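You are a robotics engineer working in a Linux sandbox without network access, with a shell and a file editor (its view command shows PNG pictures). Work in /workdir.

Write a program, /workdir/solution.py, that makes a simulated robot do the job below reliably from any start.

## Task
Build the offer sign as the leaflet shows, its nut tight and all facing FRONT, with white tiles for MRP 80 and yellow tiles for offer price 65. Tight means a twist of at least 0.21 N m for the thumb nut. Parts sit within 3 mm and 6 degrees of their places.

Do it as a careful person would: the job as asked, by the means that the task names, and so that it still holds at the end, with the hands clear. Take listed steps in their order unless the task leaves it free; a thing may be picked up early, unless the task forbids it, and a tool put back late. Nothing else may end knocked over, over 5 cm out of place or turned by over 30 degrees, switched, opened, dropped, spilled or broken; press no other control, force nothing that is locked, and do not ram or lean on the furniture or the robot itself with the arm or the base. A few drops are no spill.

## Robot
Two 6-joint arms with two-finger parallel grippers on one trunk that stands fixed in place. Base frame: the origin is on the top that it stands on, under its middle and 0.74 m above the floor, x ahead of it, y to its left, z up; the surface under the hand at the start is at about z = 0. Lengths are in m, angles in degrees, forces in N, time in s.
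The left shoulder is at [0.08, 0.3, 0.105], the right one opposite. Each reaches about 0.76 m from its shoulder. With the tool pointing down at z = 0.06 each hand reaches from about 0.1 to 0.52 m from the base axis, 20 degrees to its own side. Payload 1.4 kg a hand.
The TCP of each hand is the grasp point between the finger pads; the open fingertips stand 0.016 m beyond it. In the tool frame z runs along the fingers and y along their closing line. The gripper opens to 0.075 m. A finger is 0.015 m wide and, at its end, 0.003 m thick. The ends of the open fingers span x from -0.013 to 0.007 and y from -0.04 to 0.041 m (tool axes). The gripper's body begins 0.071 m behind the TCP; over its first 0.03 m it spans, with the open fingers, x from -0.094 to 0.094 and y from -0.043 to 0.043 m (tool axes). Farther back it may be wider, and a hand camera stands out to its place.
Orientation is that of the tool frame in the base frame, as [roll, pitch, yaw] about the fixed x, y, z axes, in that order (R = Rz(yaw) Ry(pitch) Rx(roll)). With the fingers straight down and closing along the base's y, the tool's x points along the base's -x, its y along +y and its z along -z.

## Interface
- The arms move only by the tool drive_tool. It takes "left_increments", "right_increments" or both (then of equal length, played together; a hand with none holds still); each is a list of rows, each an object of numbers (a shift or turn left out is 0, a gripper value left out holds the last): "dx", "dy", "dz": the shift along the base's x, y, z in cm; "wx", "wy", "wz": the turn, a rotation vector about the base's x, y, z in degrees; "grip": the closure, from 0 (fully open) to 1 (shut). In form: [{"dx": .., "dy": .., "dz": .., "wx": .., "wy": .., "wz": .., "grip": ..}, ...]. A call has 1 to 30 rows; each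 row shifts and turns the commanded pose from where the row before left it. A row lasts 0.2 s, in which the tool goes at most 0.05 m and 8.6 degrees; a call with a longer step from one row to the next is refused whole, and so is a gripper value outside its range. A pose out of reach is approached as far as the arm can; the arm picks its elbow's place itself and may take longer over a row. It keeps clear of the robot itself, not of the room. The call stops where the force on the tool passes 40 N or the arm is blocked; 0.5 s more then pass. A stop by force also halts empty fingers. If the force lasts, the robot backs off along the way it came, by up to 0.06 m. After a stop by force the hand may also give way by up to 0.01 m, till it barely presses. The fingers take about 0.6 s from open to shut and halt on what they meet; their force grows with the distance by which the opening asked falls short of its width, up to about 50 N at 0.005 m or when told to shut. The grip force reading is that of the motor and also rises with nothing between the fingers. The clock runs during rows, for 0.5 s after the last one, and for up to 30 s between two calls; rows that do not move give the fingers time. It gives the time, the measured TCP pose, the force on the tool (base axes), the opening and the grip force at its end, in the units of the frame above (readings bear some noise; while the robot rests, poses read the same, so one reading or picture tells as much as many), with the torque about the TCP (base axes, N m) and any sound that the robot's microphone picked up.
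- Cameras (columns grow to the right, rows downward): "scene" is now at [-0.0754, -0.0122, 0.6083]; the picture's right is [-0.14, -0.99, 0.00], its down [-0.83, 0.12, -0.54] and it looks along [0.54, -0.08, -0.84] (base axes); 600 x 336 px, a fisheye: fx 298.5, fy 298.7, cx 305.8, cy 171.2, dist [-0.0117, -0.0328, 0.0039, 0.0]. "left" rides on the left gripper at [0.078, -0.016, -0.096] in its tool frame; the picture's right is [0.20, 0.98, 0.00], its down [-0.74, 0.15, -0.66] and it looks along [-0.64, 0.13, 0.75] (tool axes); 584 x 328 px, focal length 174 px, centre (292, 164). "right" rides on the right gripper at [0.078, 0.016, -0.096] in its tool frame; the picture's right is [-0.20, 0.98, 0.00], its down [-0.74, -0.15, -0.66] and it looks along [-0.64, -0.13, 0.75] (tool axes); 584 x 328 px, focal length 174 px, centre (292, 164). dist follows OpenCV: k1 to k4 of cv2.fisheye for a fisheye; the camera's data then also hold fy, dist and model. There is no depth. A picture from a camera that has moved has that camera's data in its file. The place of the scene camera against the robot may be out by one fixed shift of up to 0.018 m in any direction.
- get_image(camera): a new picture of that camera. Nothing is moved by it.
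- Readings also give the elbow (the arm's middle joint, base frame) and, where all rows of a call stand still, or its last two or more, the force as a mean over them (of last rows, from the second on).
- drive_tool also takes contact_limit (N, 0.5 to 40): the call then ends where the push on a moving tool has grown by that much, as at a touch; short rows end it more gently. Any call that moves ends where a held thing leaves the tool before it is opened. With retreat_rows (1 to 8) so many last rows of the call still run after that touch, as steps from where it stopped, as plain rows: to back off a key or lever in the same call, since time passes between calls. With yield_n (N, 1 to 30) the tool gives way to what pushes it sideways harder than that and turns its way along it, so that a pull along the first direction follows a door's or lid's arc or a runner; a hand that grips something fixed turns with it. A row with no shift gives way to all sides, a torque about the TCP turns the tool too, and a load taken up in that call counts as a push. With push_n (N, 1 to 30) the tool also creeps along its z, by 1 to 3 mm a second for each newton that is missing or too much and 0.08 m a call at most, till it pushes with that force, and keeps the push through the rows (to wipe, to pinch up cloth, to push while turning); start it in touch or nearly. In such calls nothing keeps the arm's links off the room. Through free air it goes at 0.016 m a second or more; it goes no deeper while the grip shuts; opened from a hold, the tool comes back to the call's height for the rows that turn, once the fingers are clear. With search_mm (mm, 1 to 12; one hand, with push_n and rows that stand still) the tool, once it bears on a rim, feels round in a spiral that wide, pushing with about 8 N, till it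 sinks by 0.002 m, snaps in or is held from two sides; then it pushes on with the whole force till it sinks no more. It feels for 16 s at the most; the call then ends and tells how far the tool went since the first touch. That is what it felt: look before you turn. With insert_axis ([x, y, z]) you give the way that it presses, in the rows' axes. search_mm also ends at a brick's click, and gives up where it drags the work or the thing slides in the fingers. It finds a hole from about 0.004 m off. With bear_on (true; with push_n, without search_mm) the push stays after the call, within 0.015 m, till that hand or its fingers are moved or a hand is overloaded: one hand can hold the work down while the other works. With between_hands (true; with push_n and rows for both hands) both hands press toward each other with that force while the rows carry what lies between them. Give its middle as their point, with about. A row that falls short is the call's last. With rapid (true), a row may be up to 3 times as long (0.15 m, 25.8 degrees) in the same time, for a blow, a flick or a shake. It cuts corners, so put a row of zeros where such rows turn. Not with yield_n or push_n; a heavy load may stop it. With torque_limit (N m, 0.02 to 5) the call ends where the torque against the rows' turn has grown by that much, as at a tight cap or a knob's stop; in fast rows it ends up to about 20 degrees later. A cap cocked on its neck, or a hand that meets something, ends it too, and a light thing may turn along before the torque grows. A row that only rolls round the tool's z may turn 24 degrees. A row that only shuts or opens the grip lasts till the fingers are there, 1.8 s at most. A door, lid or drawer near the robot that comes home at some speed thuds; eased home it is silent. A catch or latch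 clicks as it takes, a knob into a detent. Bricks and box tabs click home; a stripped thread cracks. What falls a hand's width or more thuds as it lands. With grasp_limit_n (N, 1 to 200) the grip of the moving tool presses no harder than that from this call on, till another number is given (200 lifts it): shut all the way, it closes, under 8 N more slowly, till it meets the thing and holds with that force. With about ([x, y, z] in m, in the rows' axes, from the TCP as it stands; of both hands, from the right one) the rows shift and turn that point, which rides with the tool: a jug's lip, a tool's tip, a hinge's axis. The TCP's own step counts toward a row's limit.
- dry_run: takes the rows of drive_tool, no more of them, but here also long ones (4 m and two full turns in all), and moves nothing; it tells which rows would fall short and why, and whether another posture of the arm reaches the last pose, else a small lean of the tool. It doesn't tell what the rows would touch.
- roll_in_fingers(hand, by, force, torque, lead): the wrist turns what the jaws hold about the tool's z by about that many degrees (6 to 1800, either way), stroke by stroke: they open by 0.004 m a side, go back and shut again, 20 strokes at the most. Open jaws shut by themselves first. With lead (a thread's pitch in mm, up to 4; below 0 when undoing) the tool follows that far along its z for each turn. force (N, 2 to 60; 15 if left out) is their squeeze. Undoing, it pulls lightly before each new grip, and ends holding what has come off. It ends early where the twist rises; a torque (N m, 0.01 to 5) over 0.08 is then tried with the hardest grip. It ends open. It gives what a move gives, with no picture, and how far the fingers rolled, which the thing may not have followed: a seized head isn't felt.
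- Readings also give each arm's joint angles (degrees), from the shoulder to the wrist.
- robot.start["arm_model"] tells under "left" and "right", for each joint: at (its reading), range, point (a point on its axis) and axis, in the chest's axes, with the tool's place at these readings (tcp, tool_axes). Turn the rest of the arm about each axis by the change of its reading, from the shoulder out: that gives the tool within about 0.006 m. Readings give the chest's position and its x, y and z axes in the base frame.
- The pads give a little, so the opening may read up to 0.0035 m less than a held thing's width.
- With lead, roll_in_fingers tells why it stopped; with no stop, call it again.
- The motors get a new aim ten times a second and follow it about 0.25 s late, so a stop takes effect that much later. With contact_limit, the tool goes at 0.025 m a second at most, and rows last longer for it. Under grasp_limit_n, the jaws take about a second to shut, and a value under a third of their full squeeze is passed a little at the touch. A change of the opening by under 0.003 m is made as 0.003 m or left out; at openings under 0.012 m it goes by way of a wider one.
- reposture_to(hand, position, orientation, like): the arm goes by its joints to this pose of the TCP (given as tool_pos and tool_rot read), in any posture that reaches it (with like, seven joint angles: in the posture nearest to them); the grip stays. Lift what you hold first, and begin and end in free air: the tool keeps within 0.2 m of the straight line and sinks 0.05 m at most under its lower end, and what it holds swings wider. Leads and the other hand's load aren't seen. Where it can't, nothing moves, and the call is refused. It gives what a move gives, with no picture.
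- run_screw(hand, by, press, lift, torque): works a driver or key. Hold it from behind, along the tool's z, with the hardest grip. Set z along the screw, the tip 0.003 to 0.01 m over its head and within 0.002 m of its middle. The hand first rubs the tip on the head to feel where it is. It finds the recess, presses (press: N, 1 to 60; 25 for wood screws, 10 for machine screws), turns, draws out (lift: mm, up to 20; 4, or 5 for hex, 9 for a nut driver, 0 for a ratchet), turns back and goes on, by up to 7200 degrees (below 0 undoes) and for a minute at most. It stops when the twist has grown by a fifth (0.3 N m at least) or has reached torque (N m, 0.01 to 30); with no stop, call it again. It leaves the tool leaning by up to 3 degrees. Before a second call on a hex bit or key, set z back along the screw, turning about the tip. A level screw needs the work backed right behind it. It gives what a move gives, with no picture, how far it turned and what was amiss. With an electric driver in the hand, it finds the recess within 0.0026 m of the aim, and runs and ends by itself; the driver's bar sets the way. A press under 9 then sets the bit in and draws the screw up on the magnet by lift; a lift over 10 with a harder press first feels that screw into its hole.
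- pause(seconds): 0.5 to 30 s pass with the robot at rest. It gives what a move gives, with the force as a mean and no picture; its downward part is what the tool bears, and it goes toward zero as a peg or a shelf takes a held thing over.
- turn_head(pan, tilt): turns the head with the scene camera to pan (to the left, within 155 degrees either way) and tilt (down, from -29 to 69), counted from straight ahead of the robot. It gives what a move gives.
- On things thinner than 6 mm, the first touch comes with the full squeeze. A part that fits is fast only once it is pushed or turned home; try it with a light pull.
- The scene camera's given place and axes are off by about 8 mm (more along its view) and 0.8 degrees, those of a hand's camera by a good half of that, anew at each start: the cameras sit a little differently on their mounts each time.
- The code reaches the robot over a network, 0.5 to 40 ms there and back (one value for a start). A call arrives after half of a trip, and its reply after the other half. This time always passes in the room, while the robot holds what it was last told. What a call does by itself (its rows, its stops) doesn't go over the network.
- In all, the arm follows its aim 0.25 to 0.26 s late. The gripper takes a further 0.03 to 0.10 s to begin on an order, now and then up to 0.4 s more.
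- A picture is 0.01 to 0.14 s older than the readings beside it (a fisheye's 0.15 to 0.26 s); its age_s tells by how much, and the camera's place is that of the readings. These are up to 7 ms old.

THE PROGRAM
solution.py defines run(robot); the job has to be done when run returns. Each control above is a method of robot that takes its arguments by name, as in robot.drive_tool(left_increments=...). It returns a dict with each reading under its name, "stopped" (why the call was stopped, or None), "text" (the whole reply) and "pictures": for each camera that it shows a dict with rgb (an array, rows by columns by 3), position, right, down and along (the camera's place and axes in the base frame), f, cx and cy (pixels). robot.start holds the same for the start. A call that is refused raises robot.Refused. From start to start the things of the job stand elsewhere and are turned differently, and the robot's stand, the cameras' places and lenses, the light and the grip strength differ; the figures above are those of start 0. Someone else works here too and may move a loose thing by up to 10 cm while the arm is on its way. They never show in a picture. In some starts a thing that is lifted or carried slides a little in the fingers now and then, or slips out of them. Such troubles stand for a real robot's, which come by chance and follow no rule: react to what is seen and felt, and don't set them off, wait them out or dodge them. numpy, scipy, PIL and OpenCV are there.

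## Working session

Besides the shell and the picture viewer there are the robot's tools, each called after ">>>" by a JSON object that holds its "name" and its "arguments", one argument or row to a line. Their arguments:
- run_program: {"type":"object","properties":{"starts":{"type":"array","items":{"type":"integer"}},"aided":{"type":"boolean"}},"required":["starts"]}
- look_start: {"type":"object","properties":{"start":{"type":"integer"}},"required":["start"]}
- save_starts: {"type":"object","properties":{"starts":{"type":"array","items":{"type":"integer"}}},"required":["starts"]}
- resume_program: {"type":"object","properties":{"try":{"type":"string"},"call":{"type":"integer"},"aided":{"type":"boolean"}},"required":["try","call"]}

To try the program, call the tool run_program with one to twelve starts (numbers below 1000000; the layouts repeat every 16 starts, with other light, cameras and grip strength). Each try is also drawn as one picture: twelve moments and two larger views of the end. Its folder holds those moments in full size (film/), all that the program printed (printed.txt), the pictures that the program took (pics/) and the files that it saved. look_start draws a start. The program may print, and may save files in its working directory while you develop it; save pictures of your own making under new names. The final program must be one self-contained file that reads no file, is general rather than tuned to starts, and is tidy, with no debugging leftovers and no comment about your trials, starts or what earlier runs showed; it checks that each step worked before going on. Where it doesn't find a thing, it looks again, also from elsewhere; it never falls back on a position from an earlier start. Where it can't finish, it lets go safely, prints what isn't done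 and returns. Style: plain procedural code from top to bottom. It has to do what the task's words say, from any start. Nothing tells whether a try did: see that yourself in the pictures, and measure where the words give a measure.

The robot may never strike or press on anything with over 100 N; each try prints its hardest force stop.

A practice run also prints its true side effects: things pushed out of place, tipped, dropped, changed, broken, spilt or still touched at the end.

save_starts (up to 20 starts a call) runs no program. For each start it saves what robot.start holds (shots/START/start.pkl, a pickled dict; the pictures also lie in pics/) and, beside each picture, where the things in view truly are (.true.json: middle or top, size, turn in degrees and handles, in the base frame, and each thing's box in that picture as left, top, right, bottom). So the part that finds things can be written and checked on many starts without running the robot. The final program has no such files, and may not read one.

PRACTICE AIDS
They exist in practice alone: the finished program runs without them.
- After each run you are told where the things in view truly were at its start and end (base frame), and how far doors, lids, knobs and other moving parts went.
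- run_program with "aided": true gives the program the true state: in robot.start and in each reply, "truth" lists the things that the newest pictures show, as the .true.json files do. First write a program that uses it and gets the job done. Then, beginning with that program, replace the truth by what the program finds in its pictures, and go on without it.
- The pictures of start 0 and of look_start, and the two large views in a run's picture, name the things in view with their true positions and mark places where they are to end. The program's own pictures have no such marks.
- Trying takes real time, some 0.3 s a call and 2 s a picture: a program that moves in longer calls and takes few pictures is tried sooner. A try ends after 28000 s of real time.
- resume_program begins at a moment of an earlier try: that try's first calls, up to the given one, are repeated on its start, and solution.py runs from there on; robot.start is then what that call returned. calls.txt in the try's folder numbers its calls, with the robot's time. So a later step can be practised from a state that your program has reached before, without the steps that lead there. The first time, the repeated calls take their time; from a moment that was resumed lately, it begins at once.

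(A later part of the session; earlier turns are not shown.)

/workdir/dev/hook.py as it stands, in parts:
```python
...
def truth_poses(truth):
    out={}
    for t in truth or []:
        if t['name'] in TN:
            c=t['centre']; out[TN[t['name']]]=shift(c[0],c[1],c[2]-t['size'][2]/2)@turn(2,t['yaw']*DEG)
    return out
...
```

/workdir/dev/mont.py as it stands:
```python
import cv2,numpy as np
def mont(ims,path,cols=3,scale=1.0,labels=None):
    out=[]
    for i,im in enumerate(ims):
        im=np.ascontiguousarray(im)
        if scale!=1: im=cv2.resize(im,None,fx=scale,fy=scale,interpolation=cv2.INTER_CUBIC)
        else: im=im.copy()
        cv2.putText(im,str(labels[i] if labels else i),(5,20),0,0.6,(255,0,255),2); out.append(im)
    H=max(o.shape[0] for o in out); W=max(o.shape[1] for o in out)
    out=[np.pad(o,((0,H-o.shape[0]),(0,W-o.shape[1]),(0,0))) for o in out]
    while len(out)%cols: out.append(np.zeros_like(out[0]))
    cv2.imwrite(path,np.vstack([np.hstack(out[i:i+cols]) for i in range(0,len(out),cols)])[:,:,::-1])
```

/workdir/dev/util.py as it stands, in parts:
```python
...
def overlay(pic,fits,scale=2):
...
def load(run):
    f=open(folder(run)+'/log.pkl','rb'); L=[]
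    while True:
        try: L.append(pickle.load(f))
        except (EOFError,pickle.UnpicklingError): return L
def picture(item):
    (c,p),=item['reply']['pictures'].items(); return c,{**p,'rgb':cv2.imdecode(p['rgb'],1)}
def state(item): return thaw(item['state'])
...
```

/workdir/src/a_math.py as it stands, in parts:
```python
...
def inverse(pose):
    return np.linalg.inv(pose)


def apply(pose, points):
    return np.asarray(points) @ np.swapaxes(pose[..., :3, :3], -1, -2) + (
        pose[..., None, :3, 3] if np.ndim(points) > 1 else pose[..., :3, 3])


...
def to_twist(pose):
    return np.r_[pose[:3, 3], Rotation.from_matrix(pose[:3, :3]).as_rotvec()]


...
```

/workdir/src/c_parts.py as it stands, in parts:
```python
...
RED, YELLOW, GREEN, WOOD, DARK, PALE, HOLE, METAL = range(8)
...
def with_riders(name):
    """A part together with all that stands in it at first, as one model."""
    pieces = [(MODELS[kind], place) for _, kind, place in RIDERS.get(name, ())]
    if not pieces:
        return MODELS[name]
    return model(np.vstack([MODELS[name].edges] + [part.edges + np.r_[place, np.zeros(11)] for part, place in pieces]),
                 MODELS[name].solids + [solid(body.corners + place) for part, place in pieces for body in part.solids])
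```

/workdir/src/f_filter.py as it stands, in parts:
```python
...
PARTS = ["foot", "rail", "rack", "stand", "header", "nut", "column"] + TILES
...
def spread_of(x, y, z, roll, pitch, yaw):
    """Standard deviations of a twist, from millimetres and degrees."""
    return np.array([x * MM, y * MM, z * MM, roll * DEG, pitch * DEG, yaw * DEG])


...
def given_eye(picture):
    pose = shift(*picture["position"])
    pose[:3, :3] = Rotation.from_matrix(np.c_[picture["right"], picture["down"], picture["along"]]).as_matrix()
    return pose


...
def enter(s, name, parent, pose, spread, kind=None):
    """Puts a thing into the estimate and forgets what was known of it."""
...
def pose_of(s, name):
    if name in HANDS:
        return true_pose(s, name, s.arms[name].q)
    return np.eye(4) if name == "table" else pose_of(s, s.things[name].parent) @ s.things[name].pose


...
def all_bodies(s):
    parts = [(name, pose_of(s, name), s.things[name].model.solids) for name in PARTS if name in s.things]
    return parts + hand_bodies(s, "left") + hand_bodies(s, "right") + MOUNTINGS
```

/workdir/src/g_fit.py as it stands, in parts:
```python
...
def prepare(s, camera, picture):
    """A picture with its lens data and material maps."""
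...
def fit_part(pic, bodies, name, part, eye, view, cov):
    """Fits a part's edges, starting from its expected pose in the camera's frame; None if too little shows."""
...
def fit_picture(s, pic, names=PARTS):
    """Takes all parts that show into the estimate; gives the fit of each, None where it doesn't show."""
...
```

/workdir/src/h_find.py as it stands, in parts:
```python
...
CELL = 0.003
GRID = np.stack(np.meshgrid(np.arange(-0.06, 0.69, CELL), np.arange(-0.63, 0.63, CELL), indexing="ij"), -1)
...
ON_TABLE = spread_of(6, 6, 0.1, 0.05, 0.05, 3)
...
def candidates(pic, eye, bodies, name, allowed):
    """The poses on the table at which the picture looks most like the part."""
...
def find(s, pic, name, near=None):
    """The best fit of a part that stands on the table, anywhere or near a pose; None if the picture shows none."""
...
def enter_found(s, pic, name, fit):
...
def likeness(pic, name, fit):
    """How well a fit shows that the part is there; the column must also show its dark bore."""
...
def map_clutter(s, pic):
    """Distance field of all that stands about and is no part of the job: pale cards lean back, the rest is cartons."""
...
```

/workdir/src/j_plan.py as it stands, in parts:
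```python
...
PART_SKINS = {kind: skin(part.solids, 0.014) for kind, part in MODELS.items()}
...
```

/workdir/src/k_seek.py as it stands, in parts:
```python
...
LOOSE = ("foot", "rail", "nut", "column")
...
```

>>> {"name": "run_program", "arguments": {
  "starts": [20,21,22,23,24,25,26,27,28,29,30,31],
  "aided": true
}}

```text
start 20: the program ran to its end; ended at 49 s after 22 calls; force stops 0; side effects: none; picture: runs/019_start20/film.png
truly, at the start (base frame, m): sign foot middle [0.25, -0.135, 0.068], turned 134.0 degrees; sign column middle [0.51, 0.203, 0.035], turned -158.0 degrees; price rail middle [0.474, -0.071, 0.017], turned 72.0 degrees; zero tile middle [0.29, -0.29, 0.037], turned -90.0 degrees; eight tile middle [0.29, -0.39, 0.037], turned -90.0 degrees; five tile middle [0.36, -0.29, 0.037], turned -90.0 degrees; six tile middle [0.36, -0.34, 0.037], turned -90.0 degrees; header board middle [0.385, 0.125, 0.071], turned 0.0 degrees; thumb nut middle [0.323, 0.01, 0.008], turned 81.0 degrees; rose soap carton middle [0.421, 0.36, 0.043], turned -93.0 degrees; moth ball carton middle [0.343, 0.36, 0.037], turned -89.0 degrees; seven tile middle [0.36, -0.39, 0.037], turned -90.0 degrees; three tile middle [0.29, -0.34, 0.037], turned -90.0 degrees; flush block carton middle [0.499, 0.36, 0.035], turned -88.0 degrees; air freshener carton middle [0.265, 0.36, 0.039], turned -86.0 degrees; rose soap carton middle [0.421, 0.455, 0.043], turned -88.0 degrees
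truly, at the end (base frame, m): sign foot middle [0.25, -0.135, 0.068], turned 134.0 degrees; sign column middle [0.51, 0.203, 0.035], turned -158.0 degrees; price rail middle [0.474, -0.071, 0.017], turned 72.0 degrees; zero tile middle [0.29, -0.29, 0.037], turned -90.0 degrees; eight tile middle [0.29, -0.39, 0.037], turned -90.0 degrees; five tile middle [0.36, -0.29, 0.037], turned -90.0 degrees; six tile middle [0.36, -0.34, 0.037], turned -90.0 degrees; header board middle [0.385, 0.125, 0.071], turned 0.0 degrees; thumb nut middle [0.323, 0.01, 0.008], turned 81.0 degrees; moth ball carton middle [0.343, 0.455, 0.037], turned -93.0 degrees; rose soap carton middle [0.421, 0.455, 0.043], turned -88.0 degrees; air freshener carton middle [0.265, 0.455, 0.039], turned -89.0 degrees; seven tile middle [0.36, -0.39, 0.037], turned -90.0 degrees; moth ball carton middle [0.343, 0.36, 0.037], turned -89.0 degrees; rose soap carton middle [0.421, 0.36, 0.043], turned -93.0 degrees; air freshener carton middle [0.265, 0.36, 0.039], turned -86.0 degrees

start 21: the program ran to its end; ended at 52 s after 22 calls; force stops 0; side effects: none; picture: runs/019_start21/film.png
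truly, at the start (base frame, m): sign foot middle [0.349, -0.065, 0.068], turned 176.0 degrees; sign column middle [0.349, 0.051, 0.035], turned 30.0 degrees; price rail middle [0.142, -0.099, 0.017], turned 107.0 degrees; zero tile middle [0.24, -0.19, 0.037], turned -90.0 degrees; eight tile middle [0.24, -0.29, 0.037], turned -90.0 degrees; five tile middle [0.31, -0.19, 0.037], turned -90.0 degrees; six tile middle [0.31, -0.24, 0.037], turned -90.0 degrees; header board middle [0.335, 0.222, 0.071], turned 0.0 degrees; thumb nut middle [0.244, 0.073, 0.008], turned 46.0 degrees; seven tile middle [0.31, -0.29, 0.037], turned -90.0 degrees; three tile middle [0.24, -0.24, 0.037], turned -90.0 degrees; rose soap carton middle [0.371, 0.46, 0.043], turned -93.0 degrees; flush block carton middle [0.449, 0.46, 0.035], turned -88.0 degrees; moth ball carton middle [0.293, 0.46, 0.037], turned -89.0 degrees; air freshener carton middle [0.215, 0.46, 0.039], turned -86.0 degrees; rose soap carton middle [0.371, 0.555, 0.043], turned -88.0 degrees
truly, at the end (base frame, m): sign foot middle [0.349, -0.065, 0.068], turned 176.0 degrees; sign column middle [0.349, 0.051, 0.035], turned 30.0 degrees; price rail middle [0.142, -0.099, 0.017], turned 107.0 degrees; zero tile middle [0.24, -0.19, 0.037], turned -90.0 degrees; eight tile middle [0.24, -0.29, 0.037], turned -90.0 degrees; five tile middle [0.31, -0.19, 0.037], turned -90.0 degrees; six tile middle [0.31, -0.24, 0.037], turned -90.0 degrees; header board middle [0.335, 0.222, 0.071], turned 0.0 degrees; thumb nut middle [0.244, 0.073, 0.008], turned 46.0 degrees; rose soap carton middle [0.371, 0.46, 0.043], turned -93.0 degrees; moth ball carton middle [0.293, 0.46, 0.037], turned -89.0 degrees; rose soap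 carton middle [0.371, 0.555, 0.043], turned -88.0 degrees; moth ball carton middle [0.293, 0.555, 0.037], turned -93.0 degrees; air freshener carton middle [0.215, 0.46, 0.039], turned -86.0 degrees; flush block carton middle [0.449, 0.46, 0.035], turned -88.0 degrees; oats carton middle [0.345, -0.575, 0.02], turned -87.0 degrees
truly, parts that move: brown carton left top flap turns from 90 (shut) to 0 (open) degrees: 0 at the start, 0 to 0 on the way, 0 at the end

start 22: the program ran to its end; ended at 8 s after 4 calls; force stops 0; side effects: none; picture: runs/019_start22/film.png
truly, at the start (base frame, m): sign foot middle [0.286, 0.032, 0.068], turned -171.0 degrees; sign column middle [0.382, 0.36, 0.035], turned 127.0 degrees; price rail middle [0.283, -0.069, 0.017], turned -180.0 degrees; zero tile middle [0.19, -0.14, 0.037], turned -90.0 degrees; eight tile middle [0.19, -0.24, 0.037], turned -90.0 degrees; five tile middle [0.26, -0.14, 0.037], turned -90.0 degrees; six tile middle [0.26, -0.19, 0.037], turned -90.0 degrees; header board middle [0.285, 0.278, 0.071], turned 0.0 degrees; thumb nut middle [0.232, 0.19, 0.008], turned -90.0 degrees; seven tile middle [0.26, -0.24, 0.037], turned -90.0 degrees; flush block carton middle [0.399, 0.51, 0.035], turned -88.0 degrees; rose soap carton middle [0.321, 0.51, 0.043], turned -93.0 degrees; three tile middle [0.19, -0.19, 0.037], turned -90.0 degrees; oats carton middle [0.295, -0.525, 0.02], turned -87.0 degrees; moth ball carton middle [0.243, 0.51, 0.037], turned -89.0 degrees; salt carton middle [0.195, -0.525, 0.018], turned -94.0 degrees
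truly, at the end (base frame, m): sign foot middle [0.286, 0.032, 0.068], turned -171.0 degrees; sign column middle [0.382, 0.36, 0.035], turned 127.0 degrees; price rail middle [0.283, -0.069, 0.017], turned -180.0 degrees; zero tile middle [0.19, -0.14, 0.037], turned -90.0 degrees; eight tile middle [0.19, -0.24, 0.037], turned -90.0 degrees; five tile middle [0.26, -0.14, 0.037], turned -90.0 degrees; six tile middle [0.26, -0.19, 0.037], turned -90.0 degrees; header board middle [0.285, 0.278, 0.071], turned 0.0 degrees; thumb nut middle [0.232, 0.19, 0.008], turned -90.0 degrees; rose soap carton middle [0.321, 0.51, 0.043], turned -93.0 degrees; flush block carton middle [0.399, 0.51, 0.035], turned -88.0 degrees; moth ball carton middle [0.243, 0.51, 0.037], turned -89.0 degrees; oats carton middle [0.295, -0.525, 0.02], turned -87.0 degrees; rose soap carton middle [0.321, 0.605, 0.043], turned -88.0 degrees; flush block carton middle [0.399, 0.605, 0.035], turned -92.0 degrees; salt carton middle [0.195, -0.525, 0.018], turned -94.0 degrees
SETBACK the left arm finds no clear way

start 23: the program ran to its end; ended at 8 s after 4 calls; force stops 0; side effects: none; picture: runs/019_start23/film.png
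truly, at the start (base frame, m): sign foot middle [0.166, 0.052, 0.068], turned 90.0 degrees; sign column middle [0.382, -0.04, 0.035], turned -171.0 degrees; price rail middle [0.438, 0.038, 0.017], turned 92.0 degrees; zero tile middle [0.19, -0.14, 0.037], turned -90.0 degrees; eight tile middle [0.19, -0.24, 0.037], turned -90.0 degrees; five tile middle [0.26, -0.14, 0.037], turned -90.0 degrees; six tile middle [0.26, -0.19, 0.037], turned -90.0 degrees; header board middle [0.285, 0.278, 0.071], turned 0.0 degrees; thumb nut middle [0.287, 0.078, 0.008], turned -7.0 degrees; seven tile middle [0.26, -0.24, 0.037], turned -90.0 degrees; flush block carton middle [0.399, 0.51, 0.035], turned -88.0 degrees; rose soap carton middle [0.321, 0.51, 0.043], turned -93.0 degrees; three tile middle [0.19, -0.19, 0.037], turned -90.0 degrees; oats carton middle [0.295, -0.525, 0.02], turned -87.0 degrees; moth ball carton middle [0.243, 0.51, 0.037], turned -89.0 degrees; leaflet middle [0.571, -0.059, 0.133], turned -90.0 degrees
truly, at the end (base frame, m): sign foot middle [0.166, 0.052, 0.068], turned 90.0 degrees; sign column middle [0.382, -0.04, 0.035], turned -171.0 degrees; price rail middle [0.438, 0.038, 0.017], turned 92.0 degrees; zero tile middle [0.19, -0.14, 0.037], turned -90.0 degrees; eight tile middle [0.19, -0.24, 0.037], turned -90.0 degrees; five tile middle [0.26, -0.14, 0.037], turned -90.0 degrees; six tile middle [0.26, -0.19, 0.037], turned -90.0 degrees; header board middle [0.285, 0.278, 0.071], turned 0.0 degrees; thumb nut middle [0.287, 0.078, 0.008], turned -7.0 degrees; rose soap carton middle [0.321, 0.51, 0.043], turned -93.0 degrees; flush block carton middle [0.399, 0.51, 0.035], turned -88.0 degrees; moth ball carton middle [0.243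, 0.51, 0.037], turned -89.0 degrees; oats carton middle [0.295, -0.525, 0.02], turned -87.0 degrees; rose soap carton middle [0.321, 0.605, 0.043], turned -88.0 degrees; flush block carton middle [0.399, 0.605, 0.035], turned -92.0 degrees; salt carton middle [0.195, -0.525, 0.018], turned -94.0 degrees
SETBACK the left arm finds no clear way

start 24: the program ran to its end; ended at 47 s after 22 calls; force stops 0; side effects: none; picture: runs/019_start24/film.png
truly, at the start (base frame, m): sign foot middle [0.283, 0.006, 0.068], turned 3.0 degrees; sign column middle [0.216, 0.131, 0.035], turned -20.0 degrees; price rail middle [0.465, -0.017, 0.017], turned 83.0 degrees; zero tile middle [0.29, -0.19, 0.037], turned -90.0 degrees; eight tile middle [0.29, -0.29, 0.037], turned -90.0 degrees; five tile middle [0.36, -0.19, 0.037], turned -90.0 degrees; six tile middle [0.36, -0.24, 0.037], turned -90.0 degrees; header board middle [0.385, 0.222, 0.071], turned 0.0 degrees; thumb nut middle [0.365, 0.159, 0.008], turned 111.0 degrees; seven tile middle [0.36, -0.29, 0.037], turned -90.0 degrees; three tile middle [0.29, -0.24, 0.037], turned -90.0 degrees; rose soap carton middle [0.421, 0.46, 0.043], turned -93.0 degrees; moth ball carton middle [0.343, 0.46, 0.037], turned -89.0 degrees; flush block carton middle [0.499, 0.46, 0.035], turned -88.0 degrees; air freshener carton middle [0.265, 0.46, 0.039], turned -86.0 degrees; rose soap carton middle [0.421, 0.555, 0.043], turned -88.0 degrees
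truly, at the end (base frame, m): sign foot middle [0.283, 0.006, 0.068], turned 3.0 degrees; sign column middle [0.216, 0.131, 0.035], turned -20.0 degrees; price rail middle [0.465, -0.017, 0.017], turned 83.0 degrees; zero tile middle [0.29, -0.19, 0.037], turned -90.0 degrees; eight tile middle [0.29, -0.29, 0.037], turned -90.0 degrees; five tile middle [0.36, -0.19, 0.037], turned -90.0 degrees; six tile middle [0.36, -0.24, 0.037], turned -90.0 degrees; header board middle [0.385, 0.222, 0.071], turned 0.0 degrees; thumb nut middle [0.365, 0.159, 0.008], turned 111.0 degrees; moth ball carton middle [0.343, 0.46, 0.037], turned -89.0 degrees; air freshener carton middle [0.265, 0.46, 0.039], turned -86.0 degrees; rose soap carton middle [0.421, 0.46, 0.043], turned -93.0 degrees; moth ball carton middle [0.343, 0.555, 0.037], turned -93.0 degrees; air freshener carton middle [0.265, 0.555, 0.039], turned -89.0 degrees; rose soap carton middle [0.421, 0.555, 0.043], turned -88.0 degrees; flush block carton middle [0.499, 0.46, 0.035], turned -88.0 degrees

start 25: the program ran to its end; ended at 44 s after 22 calls; force stops 0; side effects: none; picture: runs/019_start25/film.png
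truly, at the start (base frame, m): sign foot middle [0.42, -0.021, 0.068], turned 177.0 degrees; sign column middle [0.1, -0.022, 0.035], turned -21.0 degrees; price rail middle [0.399, -0.281, 0.017], turned -91.0 degrees; zero tile middle [0.24, -0.29, 0.037], turned -90.0 degrees; eight tile middle [0.24, -0.39, 0.037], turned -90.0 degrees; five tile middle [0.31, -0.29, 0.037], turned -90.0 degrees; six tile middle [0.31, -0.34, 0.037], turned -90.0 degrees; header board middle [0.335, 0.125, 0.071], turned 0.0 degrees; thumb nut middle [0.261, -0.011, 0.008], turned 91.0 degrees; rose soap carton middle [0.371, 0.36, 0.043], turned -93.0 degrees; flush block carton middle [0.449, 0.36, 0.035], turned -88.0 degrees; moth ball carton middle [0.293, 0.36, 0.037], turned -89.0 degrees; seven tile middle [0.31, -0.39, 0.037], turned -90.0 degrees; rose soap carton middle [0.371, 0.455, 0.043], turned -88.0 degrees; three tile middle [0.24, -0.34, 0.037], turned -90.0 degrees; flush block carton middle [0.449, 0.455, 0.035], turned -92.0 degrees
truly, at the end (base frame, m): sign foot middle [0.42, -0.021, 0.068], turned 177.0 degrees; sign column middle [0.1, -0.022, 0.035], turned -21.0 degrees; price rail middle [0.399, -0.281, 0.017], turned -91.0 degrees; zero tile middle [0.24, -0.29, 0.037], turned -90.0 degrees; eight tile middle [0.24, -0.39, 0.037], turned -90.0 degrees; five tile middle [0.31, -0.29, 0.037], turned -90.0 degrees; six tile middle [0.31, -0.34, 0.037], turned -90.0 degrees; header board middle [0.335, 0.125, 0.071], turned 0.0 degrees; thumb nut middle [0.261, -0.011, 0.008], turned 91.0 degrees; rose soap carton middle [0.371, 0.455, 0.043], turned -88.0 degrees; seven tile middle [0.31, -0.39, 0.037], turned -90.0 degrees; moth ball carton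 middle [0.293, 0.455, 0.037], turned -93.0 degrees; rose soap carton middle [0.371, 0.36, 0.043], turned -93.0 degrees; moth ball carton middle [0.293, 0.36, 0.037], turned -89.0 degrees; flush block carton middle [0.449, 0.455, 0.035], turned -92.0 degrees; air freshener carton middle [0.215, 0.455, 0.039], turned -89.0 degrees

start 26: the program ran to its end; ended at 46 s after 22 calls; force stops 0; side effects: none; picture: runs/019_start26/film.png
truly, at the start (base frame, m): sign foot middle [0.254, -0.202, 0.068], turned -12.0 degrees; price rail middle [0.453, -0.243, 0.017], turned -86.0 degrees; zero tile middle [0.29, -0.34, 0.037], turned -90.0 degrees; eight tile middle [0.29, -0.44, 0.037], turned -90.0 degrees; five tile middle [0.36, -0.34, 0.037], turned -90.0 degrees; six tile middle [0.36, -0.39, 0.037], turned -90.0 degrees; header board middle [0.385, 0.075, 0.071], turned 0.0 degrees; thumb nut middle [0.246, -0.022, 0.008], turned 82.0 degrees; rose soap carton middle [0.421, 0.31, 0.043], turned -93.0 degrees; moth ball carton middle [0.343, 0.31, 0.037], turned -89.0 degrees; flush block carton middle [0.499, 0.31, 0.035], turned -88.0 degrees; rose soap carton middle [0.421, 0.405, 0.043], turned -88.0 degrees; moth ball carton middle [0.343, 0.405, 0.037], turned -93.0 degrees; air freshener carton middle [0.265, 0.31, 0.039], turned -86.0 degrees; three tile middle [0.29, -0.39, 0.037], turned -90.0 degrees; flush block carton middle [0.499, 0.405, 0.035], turned -92.0 degrees
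truly, at the end (base frame, m): sign foot middle [0.254, -0.202, 0.068], turned -12.0 degrees; sign column middle [0.163, -0.331, 0.035], turned 130.0 degrees; price rail middle [0.453, -0.243, 0.017], turned -86.0 degrees; zero tile middle [0.29, -0.34, 0.037], turned -90.0 degrees; eight tile middle [0.29, -0.44, 0.037], turned -90.0 degrees; five tile middle [0.36, -0.34, 0.037], turned -90.0 degrees; six tile middle [0.36, -0.39, 0.037], turned -90.0 degrees; header board middle [0.385, 0.075, 0.071], turned 0.0 degrees; thumb nut middle [0.246, -0.022, 0.008], turned 82.0 degrees; moth ball carton middle [0.343, 0.405, 0.037], turned -93.0 degrees; seven tile middle [0.36, -0.44, 0.037], turned -90.0 degrees; air freshener carton middle [0.265, 0.405, 0.039], turned -89.0 degrees; rose soap carton middle [0.421, 0.405, 0.043], turned -88.0 degrees; three tile middle [0.29, -0.39, 0.037], turned -90.0 degrees; moth ball carton middle [0.343, 0.31, 0.037], turned -89.0 degrees; air freshener carton middle [0.265, 0.31, 0.039], turned -86.0 degrees

start 27: the program ran to its end; ended at 43 s after 22 calls; force stops 0; side effects: none; picture: runs/019_start27/film.png
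truly, at the start (base frame, m): sign foot middle [0.32, -0.145, 0.068], turned 82.0 degrees; sign column middle [0.181, -0.178, 0.035], turned -78.0 degrees; price rail middle [0.441, -0.243, 0.017], turned 99.0 degrees; zero tile middle [0.29, -0.34, 0.037], turned -90.0 degrees; eight tile middle [0.29, -0.44, 0.037], turned -90.0 degrees; five tile middle [0.36, -0.34, 0.037], turned -90.0 degrees; six tile middle [0.36, -0.39, 0.037], turned -90.0 degrees; header board middle [0.385, 0.075, 0.071], turned 0.0 degrees; thumb nut middle [0.244, -0.018, 0.008], turned 56.0 degrees; rose soap carton middle [0.421, 0.31, 0.043], turned -93.0 degrees; moth ball carton middle [0.343, 0.31, 0.037], turned -89.0 degrees; flush block carton middle [0.499, 0.31, 0.035], turned -88.0 degrees; rose soap carton middle [0.421, 0.405, 0.043], turned -88.0 degrees; moth ball carton middle [0.343, 0.405, 0.037], turned -93.0 degrees; air freshener carton middle [0.265, 0.31, 0.039], turned -86.0 degrees; three tile middle [0.29, -0.39, 0.037], turned -90.0 degrees
truly, at the end (base frame, m): sign foot middle [0.32, -0.145, 0.068], turned 82.0 degrees; sign column middle [0.181, -0.178, 0.035], turned -78.0 degrees; price rail middle [0.441, -0.243, 0.017], turned 99.0 degrees; zero tile middle [0.29, -0.34, 0.037], turned -90.0 degrees; eight tile middle [0.29, -0.44, 0.037], turned -90.0 degrees; five tile middle [0.36, -0.34, 0.037], turned -90.0 degrees; six tile middle [0.36, -0.39, 0.037], turned -90.0 degrees; header board middle [0.385, 0.075, 0.071], turned 0.0 degrees; thumb nut middle [0.244, -0.018, 0.008], turned 56.0 degrees; moth ball carton middle [0.343, 0.405, 0.037], turned -93.0 degrees; rose soap carton middle [0.421, 0.405, 0.043], turned -88.0 degrees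; air freshener carton middle [0.265, 0.405, 0.039], turned -89.0 degrees; seven tile middle [0.36, -0.44, 0.037], turned -90.0 degrees; three tile middle [0.29, -0.39, 0.037], turned -90.0 degrees; moth ball carton middle [0.343, 0.31, 0.037], turned -89.0 degrees; rose soap carton middle [0.421, 0.31, 0.043], turned -93.0 degrees

start 28: the program ran to its end; ended at 46 s after 22 calls; force stops 0; side effects: none; picture: runs/019_start28/film.png
truly, at the start (base frame, m): sign foot middle [0.21, 0.082, 0.068], turned 142.0 degrees; sign column middle [0.265, -0.113, 0.035], turned -36.0 degrees; price rail middle [0.464, -0.178, 0.017], turned 110.0 degrees; zero tile middle [0.29, -0.19, 0.037], turned -90.0 degrees; eight tile middle [0.29, -0.29, 0.037], turned -90.0 degrees; five tile middle [0.36, -0.19, 0.037], turned -90.0 degrees; six tile middle [0.36, -0.24, 0.037], turned -90.0 degrees; header board middle [0.385, 0.222, 0.071], turned 0.0 degrees; thumb nut middle [0.367, 0.073, 0.008], turned -118.0 degrees; seven tile middle [0.36, -0.29, 0.037], turned -90.0 degrees; three tile middle [0.29, -0.24, 0.037], turned -90.0 degrees; rose soap carton middle [0.421, 0.46, 0.043], turned -93.0 degrees; moth ball carton middle [0.343, 0.46, 0.037], turned -89.0 degrees; flush block carton middle [0.499, 0.46, 0.035], turned -88.0 degrees; air freshener carton middle [0.265, 0.46, 0.039], turned -86.0 degrees; rose soap carton middle [0.421, 0.555, 0.043], turned -88.0 degrees
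truly, at the end (base frame, m): sign foot middle [0.21, 0.082, 0.068], turned 142.0 degrees; sign column middle [0.265, -0.113, 0.035], turned -36.0 degrees; price rail middle [0.464, -0.178, 0.017], turned 110.0 degrees; zero tile middle [0.29, -0.19, 0.037], turned -90.0 degrees; eight tile middle [0.29, -0.29, 0.037], turned -90.0 degrees; five tile middle [0.36, -0.19, 0.037], turned -90.0 degrees; six tile middle [0.36, -0.24, 0.037], turned -90.0 degrees; header board middle [0.385, 0.222, 0.071], turned 0.0 degrees; thumb nut middle [0.367, 0.073, 0.008], turned -118.0 degrees; moth ball carton middle [0.343, 0.46, 0.037], turned -89.0 degrees; rose soap carton middle [0.421, 0.46, 0.043], turned -93.0 degrees; air freshener carton middle [0.265, 0.46, 0.039], turned -86.0 degrees; moth ball carton middle [0.343, 0.555, 0.037], turned -93.0 degrees; rose soap carton middle [0.421, 0.555, 0.043], turned -88.0 degrees; air freshener carton middle [0.265, 0.555, 0.039], turned -89.0 degrees; salt carton middle [0.295, -0.575, 0.018], turned -94.0 degrees

start 29: the program ran to its end; ended at 46 s after 22 calls; force stops 0; side effects: none; picture: runs/019_start29/film.png
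truly, at the start (base frame, m): sign foot middle [0.21, 0.008, 0.068], turned -59.0 degrees; sign column middle [0.455, 0.366, 0.035], turned -69.0 degrees; price rail middle [0.485, -0.129, 0.017], turned -92.0 degrees; zero tile middle [0.29, -0.14, 0.037], turned -90.0 degrees; eight tile middle [0.29, -0.24, 0.037], turned -90.0 degrees; five tile middle [0.36, -0.14, 0.037], turned -90.0 degrees; six tile middle [0.36, -0.19, 0.037], turned -90.0 degrees; header board middle [0.385, 0.275, 0.071], turned 0.0 degrees; thumb nut middle [0.399, 0.13, 0.008], turned 32.0 degrees; seven tile middle [0.36, -0.24, 0.037], turned -90.0 degrees; three tile middle [0.29, -0.19, 0.037], turned -90.0 degrees; rose soap carton middle [0.421, 0.51, 0.043], turned -93.0 degrees; moth ball carton middle [0.343, 0.51, 0.037], turned -89.0 degrees; oats carton middle [0.395, -0.525, 0.02], turned -87.0 degrees; flush block carton middle [0.499, 0.51, 0.035], turned -88.0 degrees; air freshener carton middle [0.265, 0.51, 0.039], turned -86.0 degrees
truly, at the end (base frame, m): sign foot middle [0.21, 0.008, 0.068], turned -59.0 degrees; sign column middle [0.455, 0.366, 0.035], turned -69.0 degrees; price rail middle [0.485, -0.129, 0.017], turned -92.0 degrees; zero tile middle [0.29, -0.14, 0.037], turned -90.0 degrees; eight tile middle [0.29, -0.24, 0.037], turned -90.0 degrees; five tile middle [0.36, -0.14, 0.037], turned -90.0 degrees; six tile middle [0.36, -0.19, 0.037], turned -90.0 degrees; header board middle [0.385, 0.275, 0.071], turned 0.0 degrees; thumb nut middle [0.399, 0.13, 0.008], turned 32.0 degrees; moth ball carton middle [0.343, 0.51, 0.037], turned -89.0 degrees; air freshener carton middle [0.265, 0.51, 0.039], turned -86.0 degrees; rose soap carton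 middle [0.421, 0.51, 0.043], turned -93.0 degrees; moth ball carton middle [0.343, 0.605, 0.037], turned -93.0 degrees; salt carton middle [0.295, -0.525, 0.018], turned -94.0 degrees; oats carton middle [0.395, -0.525, 0.02], turned -87.0 degrees; air freshener carton middle [0.265, 0.605, 0.039], turned -89.0 degrees
truly, parts that move: brown carton left wall turns from 90 (shut) to 0 (open) degrees: 2 at the start, 2 to 2 on the way, 2 at the end

start 30: the program ran to its end; ended at 48 s after 22 calls; force stops 0; side effects: none; picture: runs/019_start30/film.png
truly, at the start (base frame, m): sign foot middle [0.342, -0.166, 0.068], turned 14.0 degrees; sign column middle [0.25, -0.051, 0.035], turned 130.0 degrees; price rail middle [0.176, -0.196, 0.017], turned -94.0 degrees; zero tile middle [0.29, -0.29, 0.037], turned -90.0 degrees; eight tile middle [0.29, -0.39, 0.037], turned -90.0 degrees; five tile middle [0.36, -0.29, 0.037], turned -90.0 degrees; six tile middle [0.36, -0.34, 0.037], turned -90.0 degrees; header board middle [0.385, 0.125, 0.071], turned 0.0 degrees; thumb nut middle [0.319, 0.024, 0.008], turned -134.0 degrees; rose soap carton middle [0.421, 0.36, 0.043], turned -93.0 degrees; moth ball carton middle [0.343, 0.36, 0.037], turned -89.0 degrees; seven tile middle [0.36, -0.39, 0.037], turned -90.0 degrees; three tile middle [0.29, -0.34, 0.037], turned -90.0 degrees; flush block carton middle [0.499, 0.36, 0.035], turned -88.0 degrees; air freshener carton middle [0.265, 0.36, 0.039], turned -86.0 degrees; rose soap carton middle [0.421, 0.455, 0.043], turned -88.0 degrees
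truly, at the end (base frame, m): sign foot middle [0.342, -0.166, 0.068], turned 14.0 degrees; sign column middle [0.25, -0.051, 0.035], turned 130.0 degrees; price rail middle [0.176, -0.196, 0.017], turned -94.0 degrees; zero tile middle [0.29, -0.29, 0.037], turned -90.0 degrees; eight tile middle [0.29, -0.39, 0.037], turned -90.0 degrees; five tile middle [0.36, -0.29, 0.037], turned -90.0 degrees; six tile middle [0.36, -0.34, 0.037], turned -90.0 degrees; header board middle [0.385, 0.125, 0.071], turned 0.0 degrees; thumb nut middle [0.319, 0.024, 0.008], turned -134.0 degrees; moth ball carton middle [0.343, 0.455, 0.037], turned -93.0 degrees; rose soap carton middle [0.421, 0.455, 0.043], turned -88.0 degrees; air freshener carton middle [0.265, 0.455, 0.039], turned -89.0 degrees; seven tile middle [0.36, -0.39, 0.037], turned -90.0 degrees; moth ball carton middle [0.343, 0.36, 0.037], turned -89.0 degrees; rose soap carton middle [0.421, 0.36, 0.043], turned -93.0 degrees; air freshener carton middle [0.265, 0.36, 0.039], turned -86.0 degrees

start 31: the program ran to its end; ended at 44 s after 22 calls; force stops 0; side effects: none; picture: runs/019_start31/film.png
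truly, at the start (base frame, m): sign foot middle [0.279, -0.18, 0.068], turned -78.0 degrees; sign column middle [0.238, 0.014, 0.035], turned 146.0 degrees; price rail middle [0.433, -0.106, 0.017], turned 99.0 degrees; zero tile middle [0.29, -0.34, 0.037], turned -90.0 degrees; eight tile middle [0.29, -0.44, 0.037], turned -90.0 degrees; five tile middle [0.36, -0.34, 0.037], turned -90.0 degrees; six tile middle [0.36, -0.39, 0.037], turned -90.0 degrees; header board middle [0.385, 0.075, 0.071], turned 0.0 degrees; thumb nut middle [0.332, -0.022, 0.008], turned 7.0 degrees; rose soap carton middle [0.421, 0.31, 0.043], turned -93.0 degrees; moth ball carton middle [0.343, 0.31, 0.037], turned -89.0 degrees; flush block carton middle [0.499, 0.31, 0.035], turned -88.0 degrees; rose soap carton middle [0.421, 0.405, 0.043], turned -88.0 degrees; moth ball carton middle [0.343, 0.405, 0.037], turned -93.0 degrees; air freshener carton middle [0.265, 0.31, 0.039], turned -86.0 degrees; three tile middle [0.29, -0.39, 0.037], turned -90.0 degrees
truly, at the end (base frame, m): sign foot middle [0.279, -0.18, 0.068], turned -78.0 degrees; sign column middle [0.238, 0.014, 0.035], turned 146.0 degrees; price rail middle [0.433, -0.106, 0.017], turned 99.0 degrees; zero tile middle [0.29, -0.34, 0.037], turned -90.0 degrees; eight tile middle [0.29, -0.44, 0.037], turned -90.0 degrees; five tile middle [0.36, -0.34, 0.037], turned -90.0 degrees; six tile middle [0.36, -0.39, 0.037], turned -90.0 degrees; header board middle [0.385, 0.075, 0.071], turned 0.0 degrees; thumb nut middle [0.332, -0.022, 0.008], turned 7.0 degrees; seven tile middle [0.36, -0.44, 0.037], turned -90.0 degrees; three tile middle [0.29, -0.39, 0.037], turned -90.0 degrees; moth ball carton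 middle [0.343, 0.405, 0.037], turned -93.0 degrees; air freshener carton middle [0.265, 0.405, 0.039], turned -89.0 degrees; rose soap carton middle [0.421, 0.405, 0.043], turned -88.0 degrees; moth ball carton middle [0.343, 0.31, 0.037], turned -89.0 degrees; air freshener carton middle [0.265, 0.31, 0.039], turned -86.0 degrees
```

```bash
cd /workdir; for k in $(seq 20 31); do echo "$k: $(grep found runs/019_start$k/notes.txt | awk '{printf "%s %s %s | ", $1,$4,$5}') $(grep 'at end' runs/019_start$k/notes.txt | grep -E 'foot|nut|column' | cut -d' ' -f5- | tr -s ' ' | tr '\n' ' ')"; done; grep -h moved runs/019*/notes.txt
cat > dev/f5.py <<'EOF'
from util import *
note=lambda *a:None
runs=['18/%d'%k for k in range(16,20)]+['19/%d'%k for k in range(20,32)]
ims=[]
for run in runs:
    L=load(run); it=[i for i in L if i['name']=='get_image'][0]; s=state(it); c,p=picture(it); TP={}
    for i in L: TP.update(truth_poses(i['reply'].get('truth')))
    enter(s, "scene camera", "table", given_eye(p), spread_of(10, 10, 14, 0.8, 0.8, 0.8)); pic=prepare(s,c,p); out=run; t0=time.time()
    for name in ("rack", "stand") + LOOSE:
        fit=find(s,pic,name)
        if fit is None: out+=f' {name}:NONE'; continue
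        enter_found(s,pic,name,fit); ref={'rack':'tile 1','stand':'header'}.get(name,name)
        e=np.linalg.norm((pose_of(s,ref)-TP[ref])[:2,3])*1e3 if ref in TP else -1
        out+=f' {name}:{likeness(pic,name,fit):.2f}/{e:.0f}'
    fit_picture(s, pic, ("rack", "stand") + LOOSE); map_clutter(s,pic); print(out,round(time.time()-t0,1))
    H=np.dstack([np.clip(s.heights*900,0,255)]*3).astype(np.uint8)
    for n in PARTS:
        if n in s.things:
            P=apply(pose_of(s,n),PART_SKINS[s.things[n].kind]); ij=((P[:,:2]-GRID[0,0])/2/CELL).round().astype(int).clip(0,np.array(H.shape[:2])-1); H[ij[:,0],ij[:,1]]=(255,0,0)
    ims.append(H[::-1,::-1])
mont(ims,'/workdir/v/a.png',4,2,runs)
EOF
cd dev; python f5.py
```

```text
20: #4 rack 0.85 | #4 stand 0.65 | #4 foot 0.8 | #4 rail 0.94 | #4 nut 1 | #4 column 0.61 |  foot err [ 4.3 -3.5 0. 0.4] nut err [ 5. -3.2 0. -0. ] column err [ 4.3 -3.4 0. 0. ] 
21: #4 rack 0.82 | #4 foot 0.76 | #4 rail 0.98 | #4 nut 1 | #4 column 1 | #11 stand 0.8 |  foot err [ 6.5 0.6 0. -0.3] nut err [ 5.9 0.8 -0. -0. ] column err [ 6.7 1.3 0. -0. ] 
22: #4 rack 0.8 | #4 foot 0.84 | #4 rail 0.88 | #4 nut 1 | #4 column 0.71 |  
23: #4 rack 0.87 | #4 foot 0.7 | #4 rail 0.88 | #4 nut 1 | #4 column 0.96 |  
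24: #4 rack 0.88 | #4 foot 0.78 | #4 rail 0.91 | #4 nut 1 | #4 column 1 |  foot err [-3.1 2.8 0. 0.7] nut err [-3.1 3.4 -0. -0. ] column err [-3.1 1.8 -0. 0. ] 
25: #4 rack 0.83 | #4 stand 0.63 | #4 foot 0.82 | #4 rail 1 | #4 nut 1 | #4 column 1 |  foot err [ 1.3 -5.8 -0. -0.1] nut err [ 2. -5.3 0. -0. ] column err [ 0.9 -3.7 0. 0. ] 
26: #4 rack 0.71 | #4 stand 0.53 | #4 foot 0.77 | #4 rail 0.96 | #4 nut 1 | #15 column 1 |  foot err [ 7.1 -2.7 0. -0.2] nut err [ 8.4 -2.5 0. -0. ] column err [ 7.4 -3.5 0. -0. ] 
27: #4 rack 0.77 | #4 stand 0.57 | #4 foot 0.7 | #4 rail 0.94 | #4 nut 1 | #4 column 0.91 |  foot err [ 0.7 -1.1 0. 0.3] nut err [ 1.5 -0.4 0. -0. ] column err [ 0.6 -0.4 0. 0. ] 
28: #4 rack 0.92 | #4 foot 0.75 | #4 rail 1 | #4 nut 1 | #4 column 1 | #13 stand 0.79 |  foot err [ 1. -0.1 -0. -0.2] nut err [ 2. -0.5 0. 0. ] column err [ 1.2 -0.6 0. 0. ] 
29: #4 rack 0.93 | #4 stand 0.65 | #4 foot 1 | #4 rail 0.98 | #4 nut 1 | #4 column 0.54 |  foot err [11.2 1.5 0. 0.4] nut err [11. 3.4 0. -0. ] column err [9.1 3.8 0. 0. ] 
30: #4 rack 0.59 | #4 foot 0.55 | #4 rail 0.97 | #4 nut 1 | #4 column 1 | #8 stand 0.91 |  foot err [ 3.6 -0.7 0. 0.4] nut err [ 1.8 -1.1 0. 0. ] column err [ 2.2 -1.4 0. -0. ] 
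31: #4 rack 0.78 | #4 stand 0.59 | #4 foot 0.99 | #4 rail 0.94 | #4 nut 1 | #4 column 1 |  foot err [14.3 -0.7 0. -0.5] nut err [16.2 -1.5 0. -0. ] column err [16.5 0.2 -0. -0. ] 
18/16 rack:0.82/12 stand:0.68/8 foot:0.81/9 rail:1.00/9 nut:1.00/9 column:0.96/7 3.3
18/17 rack:0.79/17 stand:0.60/16 foot:1.00/17 rail:0.93/18 nut:1.00/16 column:1.00/16 3.4
18/18 rack:0.84/7 stand:0.63/6 foot:0.92/6 rail:0.98/8 nut:1.00/7 column:1.00/8 3.3
18/19 rack:0.78/9 stand:0.57/13 foot:0.74/11 rail:0.98/10 nut:1.00/13 column:1.00/14 3.4
19/20 rack:0.85/11 stand:0.65/9 foot:0.80/10 rail:0.94/9 nut:1.00/8 column:0.61/9 3.3
19/21 rack:0.82/11 stand:NONE foot:0.76/13 rail:0.98/9 nut:1.00/12 column:1.00/14 3.2
19/22 rack:0.80/22 stand:NONE foot:0.84/22 rail:0.88/23 nut:1.00/19 column:0.71/22 3.2
19/23 rack:0.87/22 stand:NONE foot:0.70/19 rail:0.88/20 nut:1.00/19 column:0.96/21 3.2
19/24 rack:0.88/16 stand:NONE foot:0.78/14 rail:0.91/19 nut:1.00/16 column:1.00/14 3.2
19/25 rack:0.83/11 stand:0.63/12 foot:0.82/13 rail:1.00/13 nut:1.00/12 column:1.00/11 3.4
19/26 rack:0.71/12 stand:0.53/15 foot:0.77/14 rail:0.96/13 nut:1.00/15 column:NONE 3.4
19/27 rack:0.77/15 stand:0.57/8 foot:0.70/11 rail:0.94/11 nut:1.00/10 column:0.91/13 3.3
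19/28 rack:0.92/25 stand:NONE foot:0.75/24 rail:1.00/27 nut:1.00/26 column:1.00/24 3.1
19/29 rack:0.93/9 stand:0.65/10 foot:1.00/9 rail:0.98/10 nut:1.00/11 column:0.54/11 3.3
19/30 rack:0.59/42 stand:NONE foot:0.55/35 rail:0.97/34 nut:1.00/32 column:1.00/32 3.1
19/31 rack:0.78/6 stand:0.59/7 foot:0.99/7 rail:0.94/7 nut:1.00/7 column:1.00/8 3.2
```

```bash
cd /workdir/dev; cat > f6.py <<'EOF'
from util import *
note=lambda *a:None
ims=[]
for run in sys.argv[2].split(','):
    L=load(run); it=[i for i in L if i['name']=='get_image'][0]; s=state(it); c,p=picture(it); TP={}
    for i in L: TP.update(truth_poses(i['reply'].get('truth')))
    enter(s, "scene camera", "table", given_eye(p), spread_of(10, 10, 14, 0.8, 0.8, 0.8)); pic=prepare(s,c,p)
    enter_found(s,pic,'rack',find(s,pic,'rack')); name=sys.argv[1]
    eye=pose_of(s,pic.camera); bodies=all_bodies(s); fits={}
    for k,pose in enumerate(candidates(pic,eye,bodies,name,(np.abs(GRID - [0.33, 0]) < [0.29, 0.5]).all(-1))):
        fit=fit_part(pic,bodies,name,with_riders(name),eye,inverse(eye)@pose,np.diag(ON_TABLE**2)); print(run,(to_twist(pose)*U).round(),fit and (round(fit.share,2),round(fit.surprise)))
        if k==0: fits[k]=fit
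    ims+=[overlay(pic,fits,3)[100:700,300:900],cv2.resize((pic.maps[...,[WOOD,GREEN,YELLOW]]*255).astype(np.uint8),None,fx=3,fy=3)[100:700,300:900]]
mont(ims,'/workdir/v/b.png',4,.75)
EOF
python f6.py stand 19/21,19/22,19/30,19/26
```

```text
19/21 [336. 219.   0.   0.   0.   0.] (np.float64(0.37), 3)
19/21 [363. 219.   0.   0.   0.   0.] (np.float64(0.31), 6)
19/21 [309. 219.   0.   0.   0.   0.] (np.float64(0.21), 0)
19/22 [273. 246.   0.   0.   0.   0.] (np.float64(0.41), 5)
19/22 [246. 246.   0.   0.   0.   0.] (np.float64(0.19), 10)
19/22 [300. 246.   0.   0.   0.   0.] (np.float64(0.37), 13)
19/30 [378.  93.   0.   0.   0.   0.] (np.float64(0.48), 7)
19/30 [351.  93.   0.   0.   0.   0.] (np.float64(0.27), 1)
19/30 [405.  93.   0.   0.   0.   0.] (np.float64(0.48), 5)
19/26 [363.  84.   0.   0.   0.   0.] (np.float64(0.53), 7)
19/26 [336.  84.   0.   0.   0.   0.] (np.float64(0.3), 1)
19/26 [390.  84.   0.   0.   0.   0.] (np.float64(0.53), 4)
```

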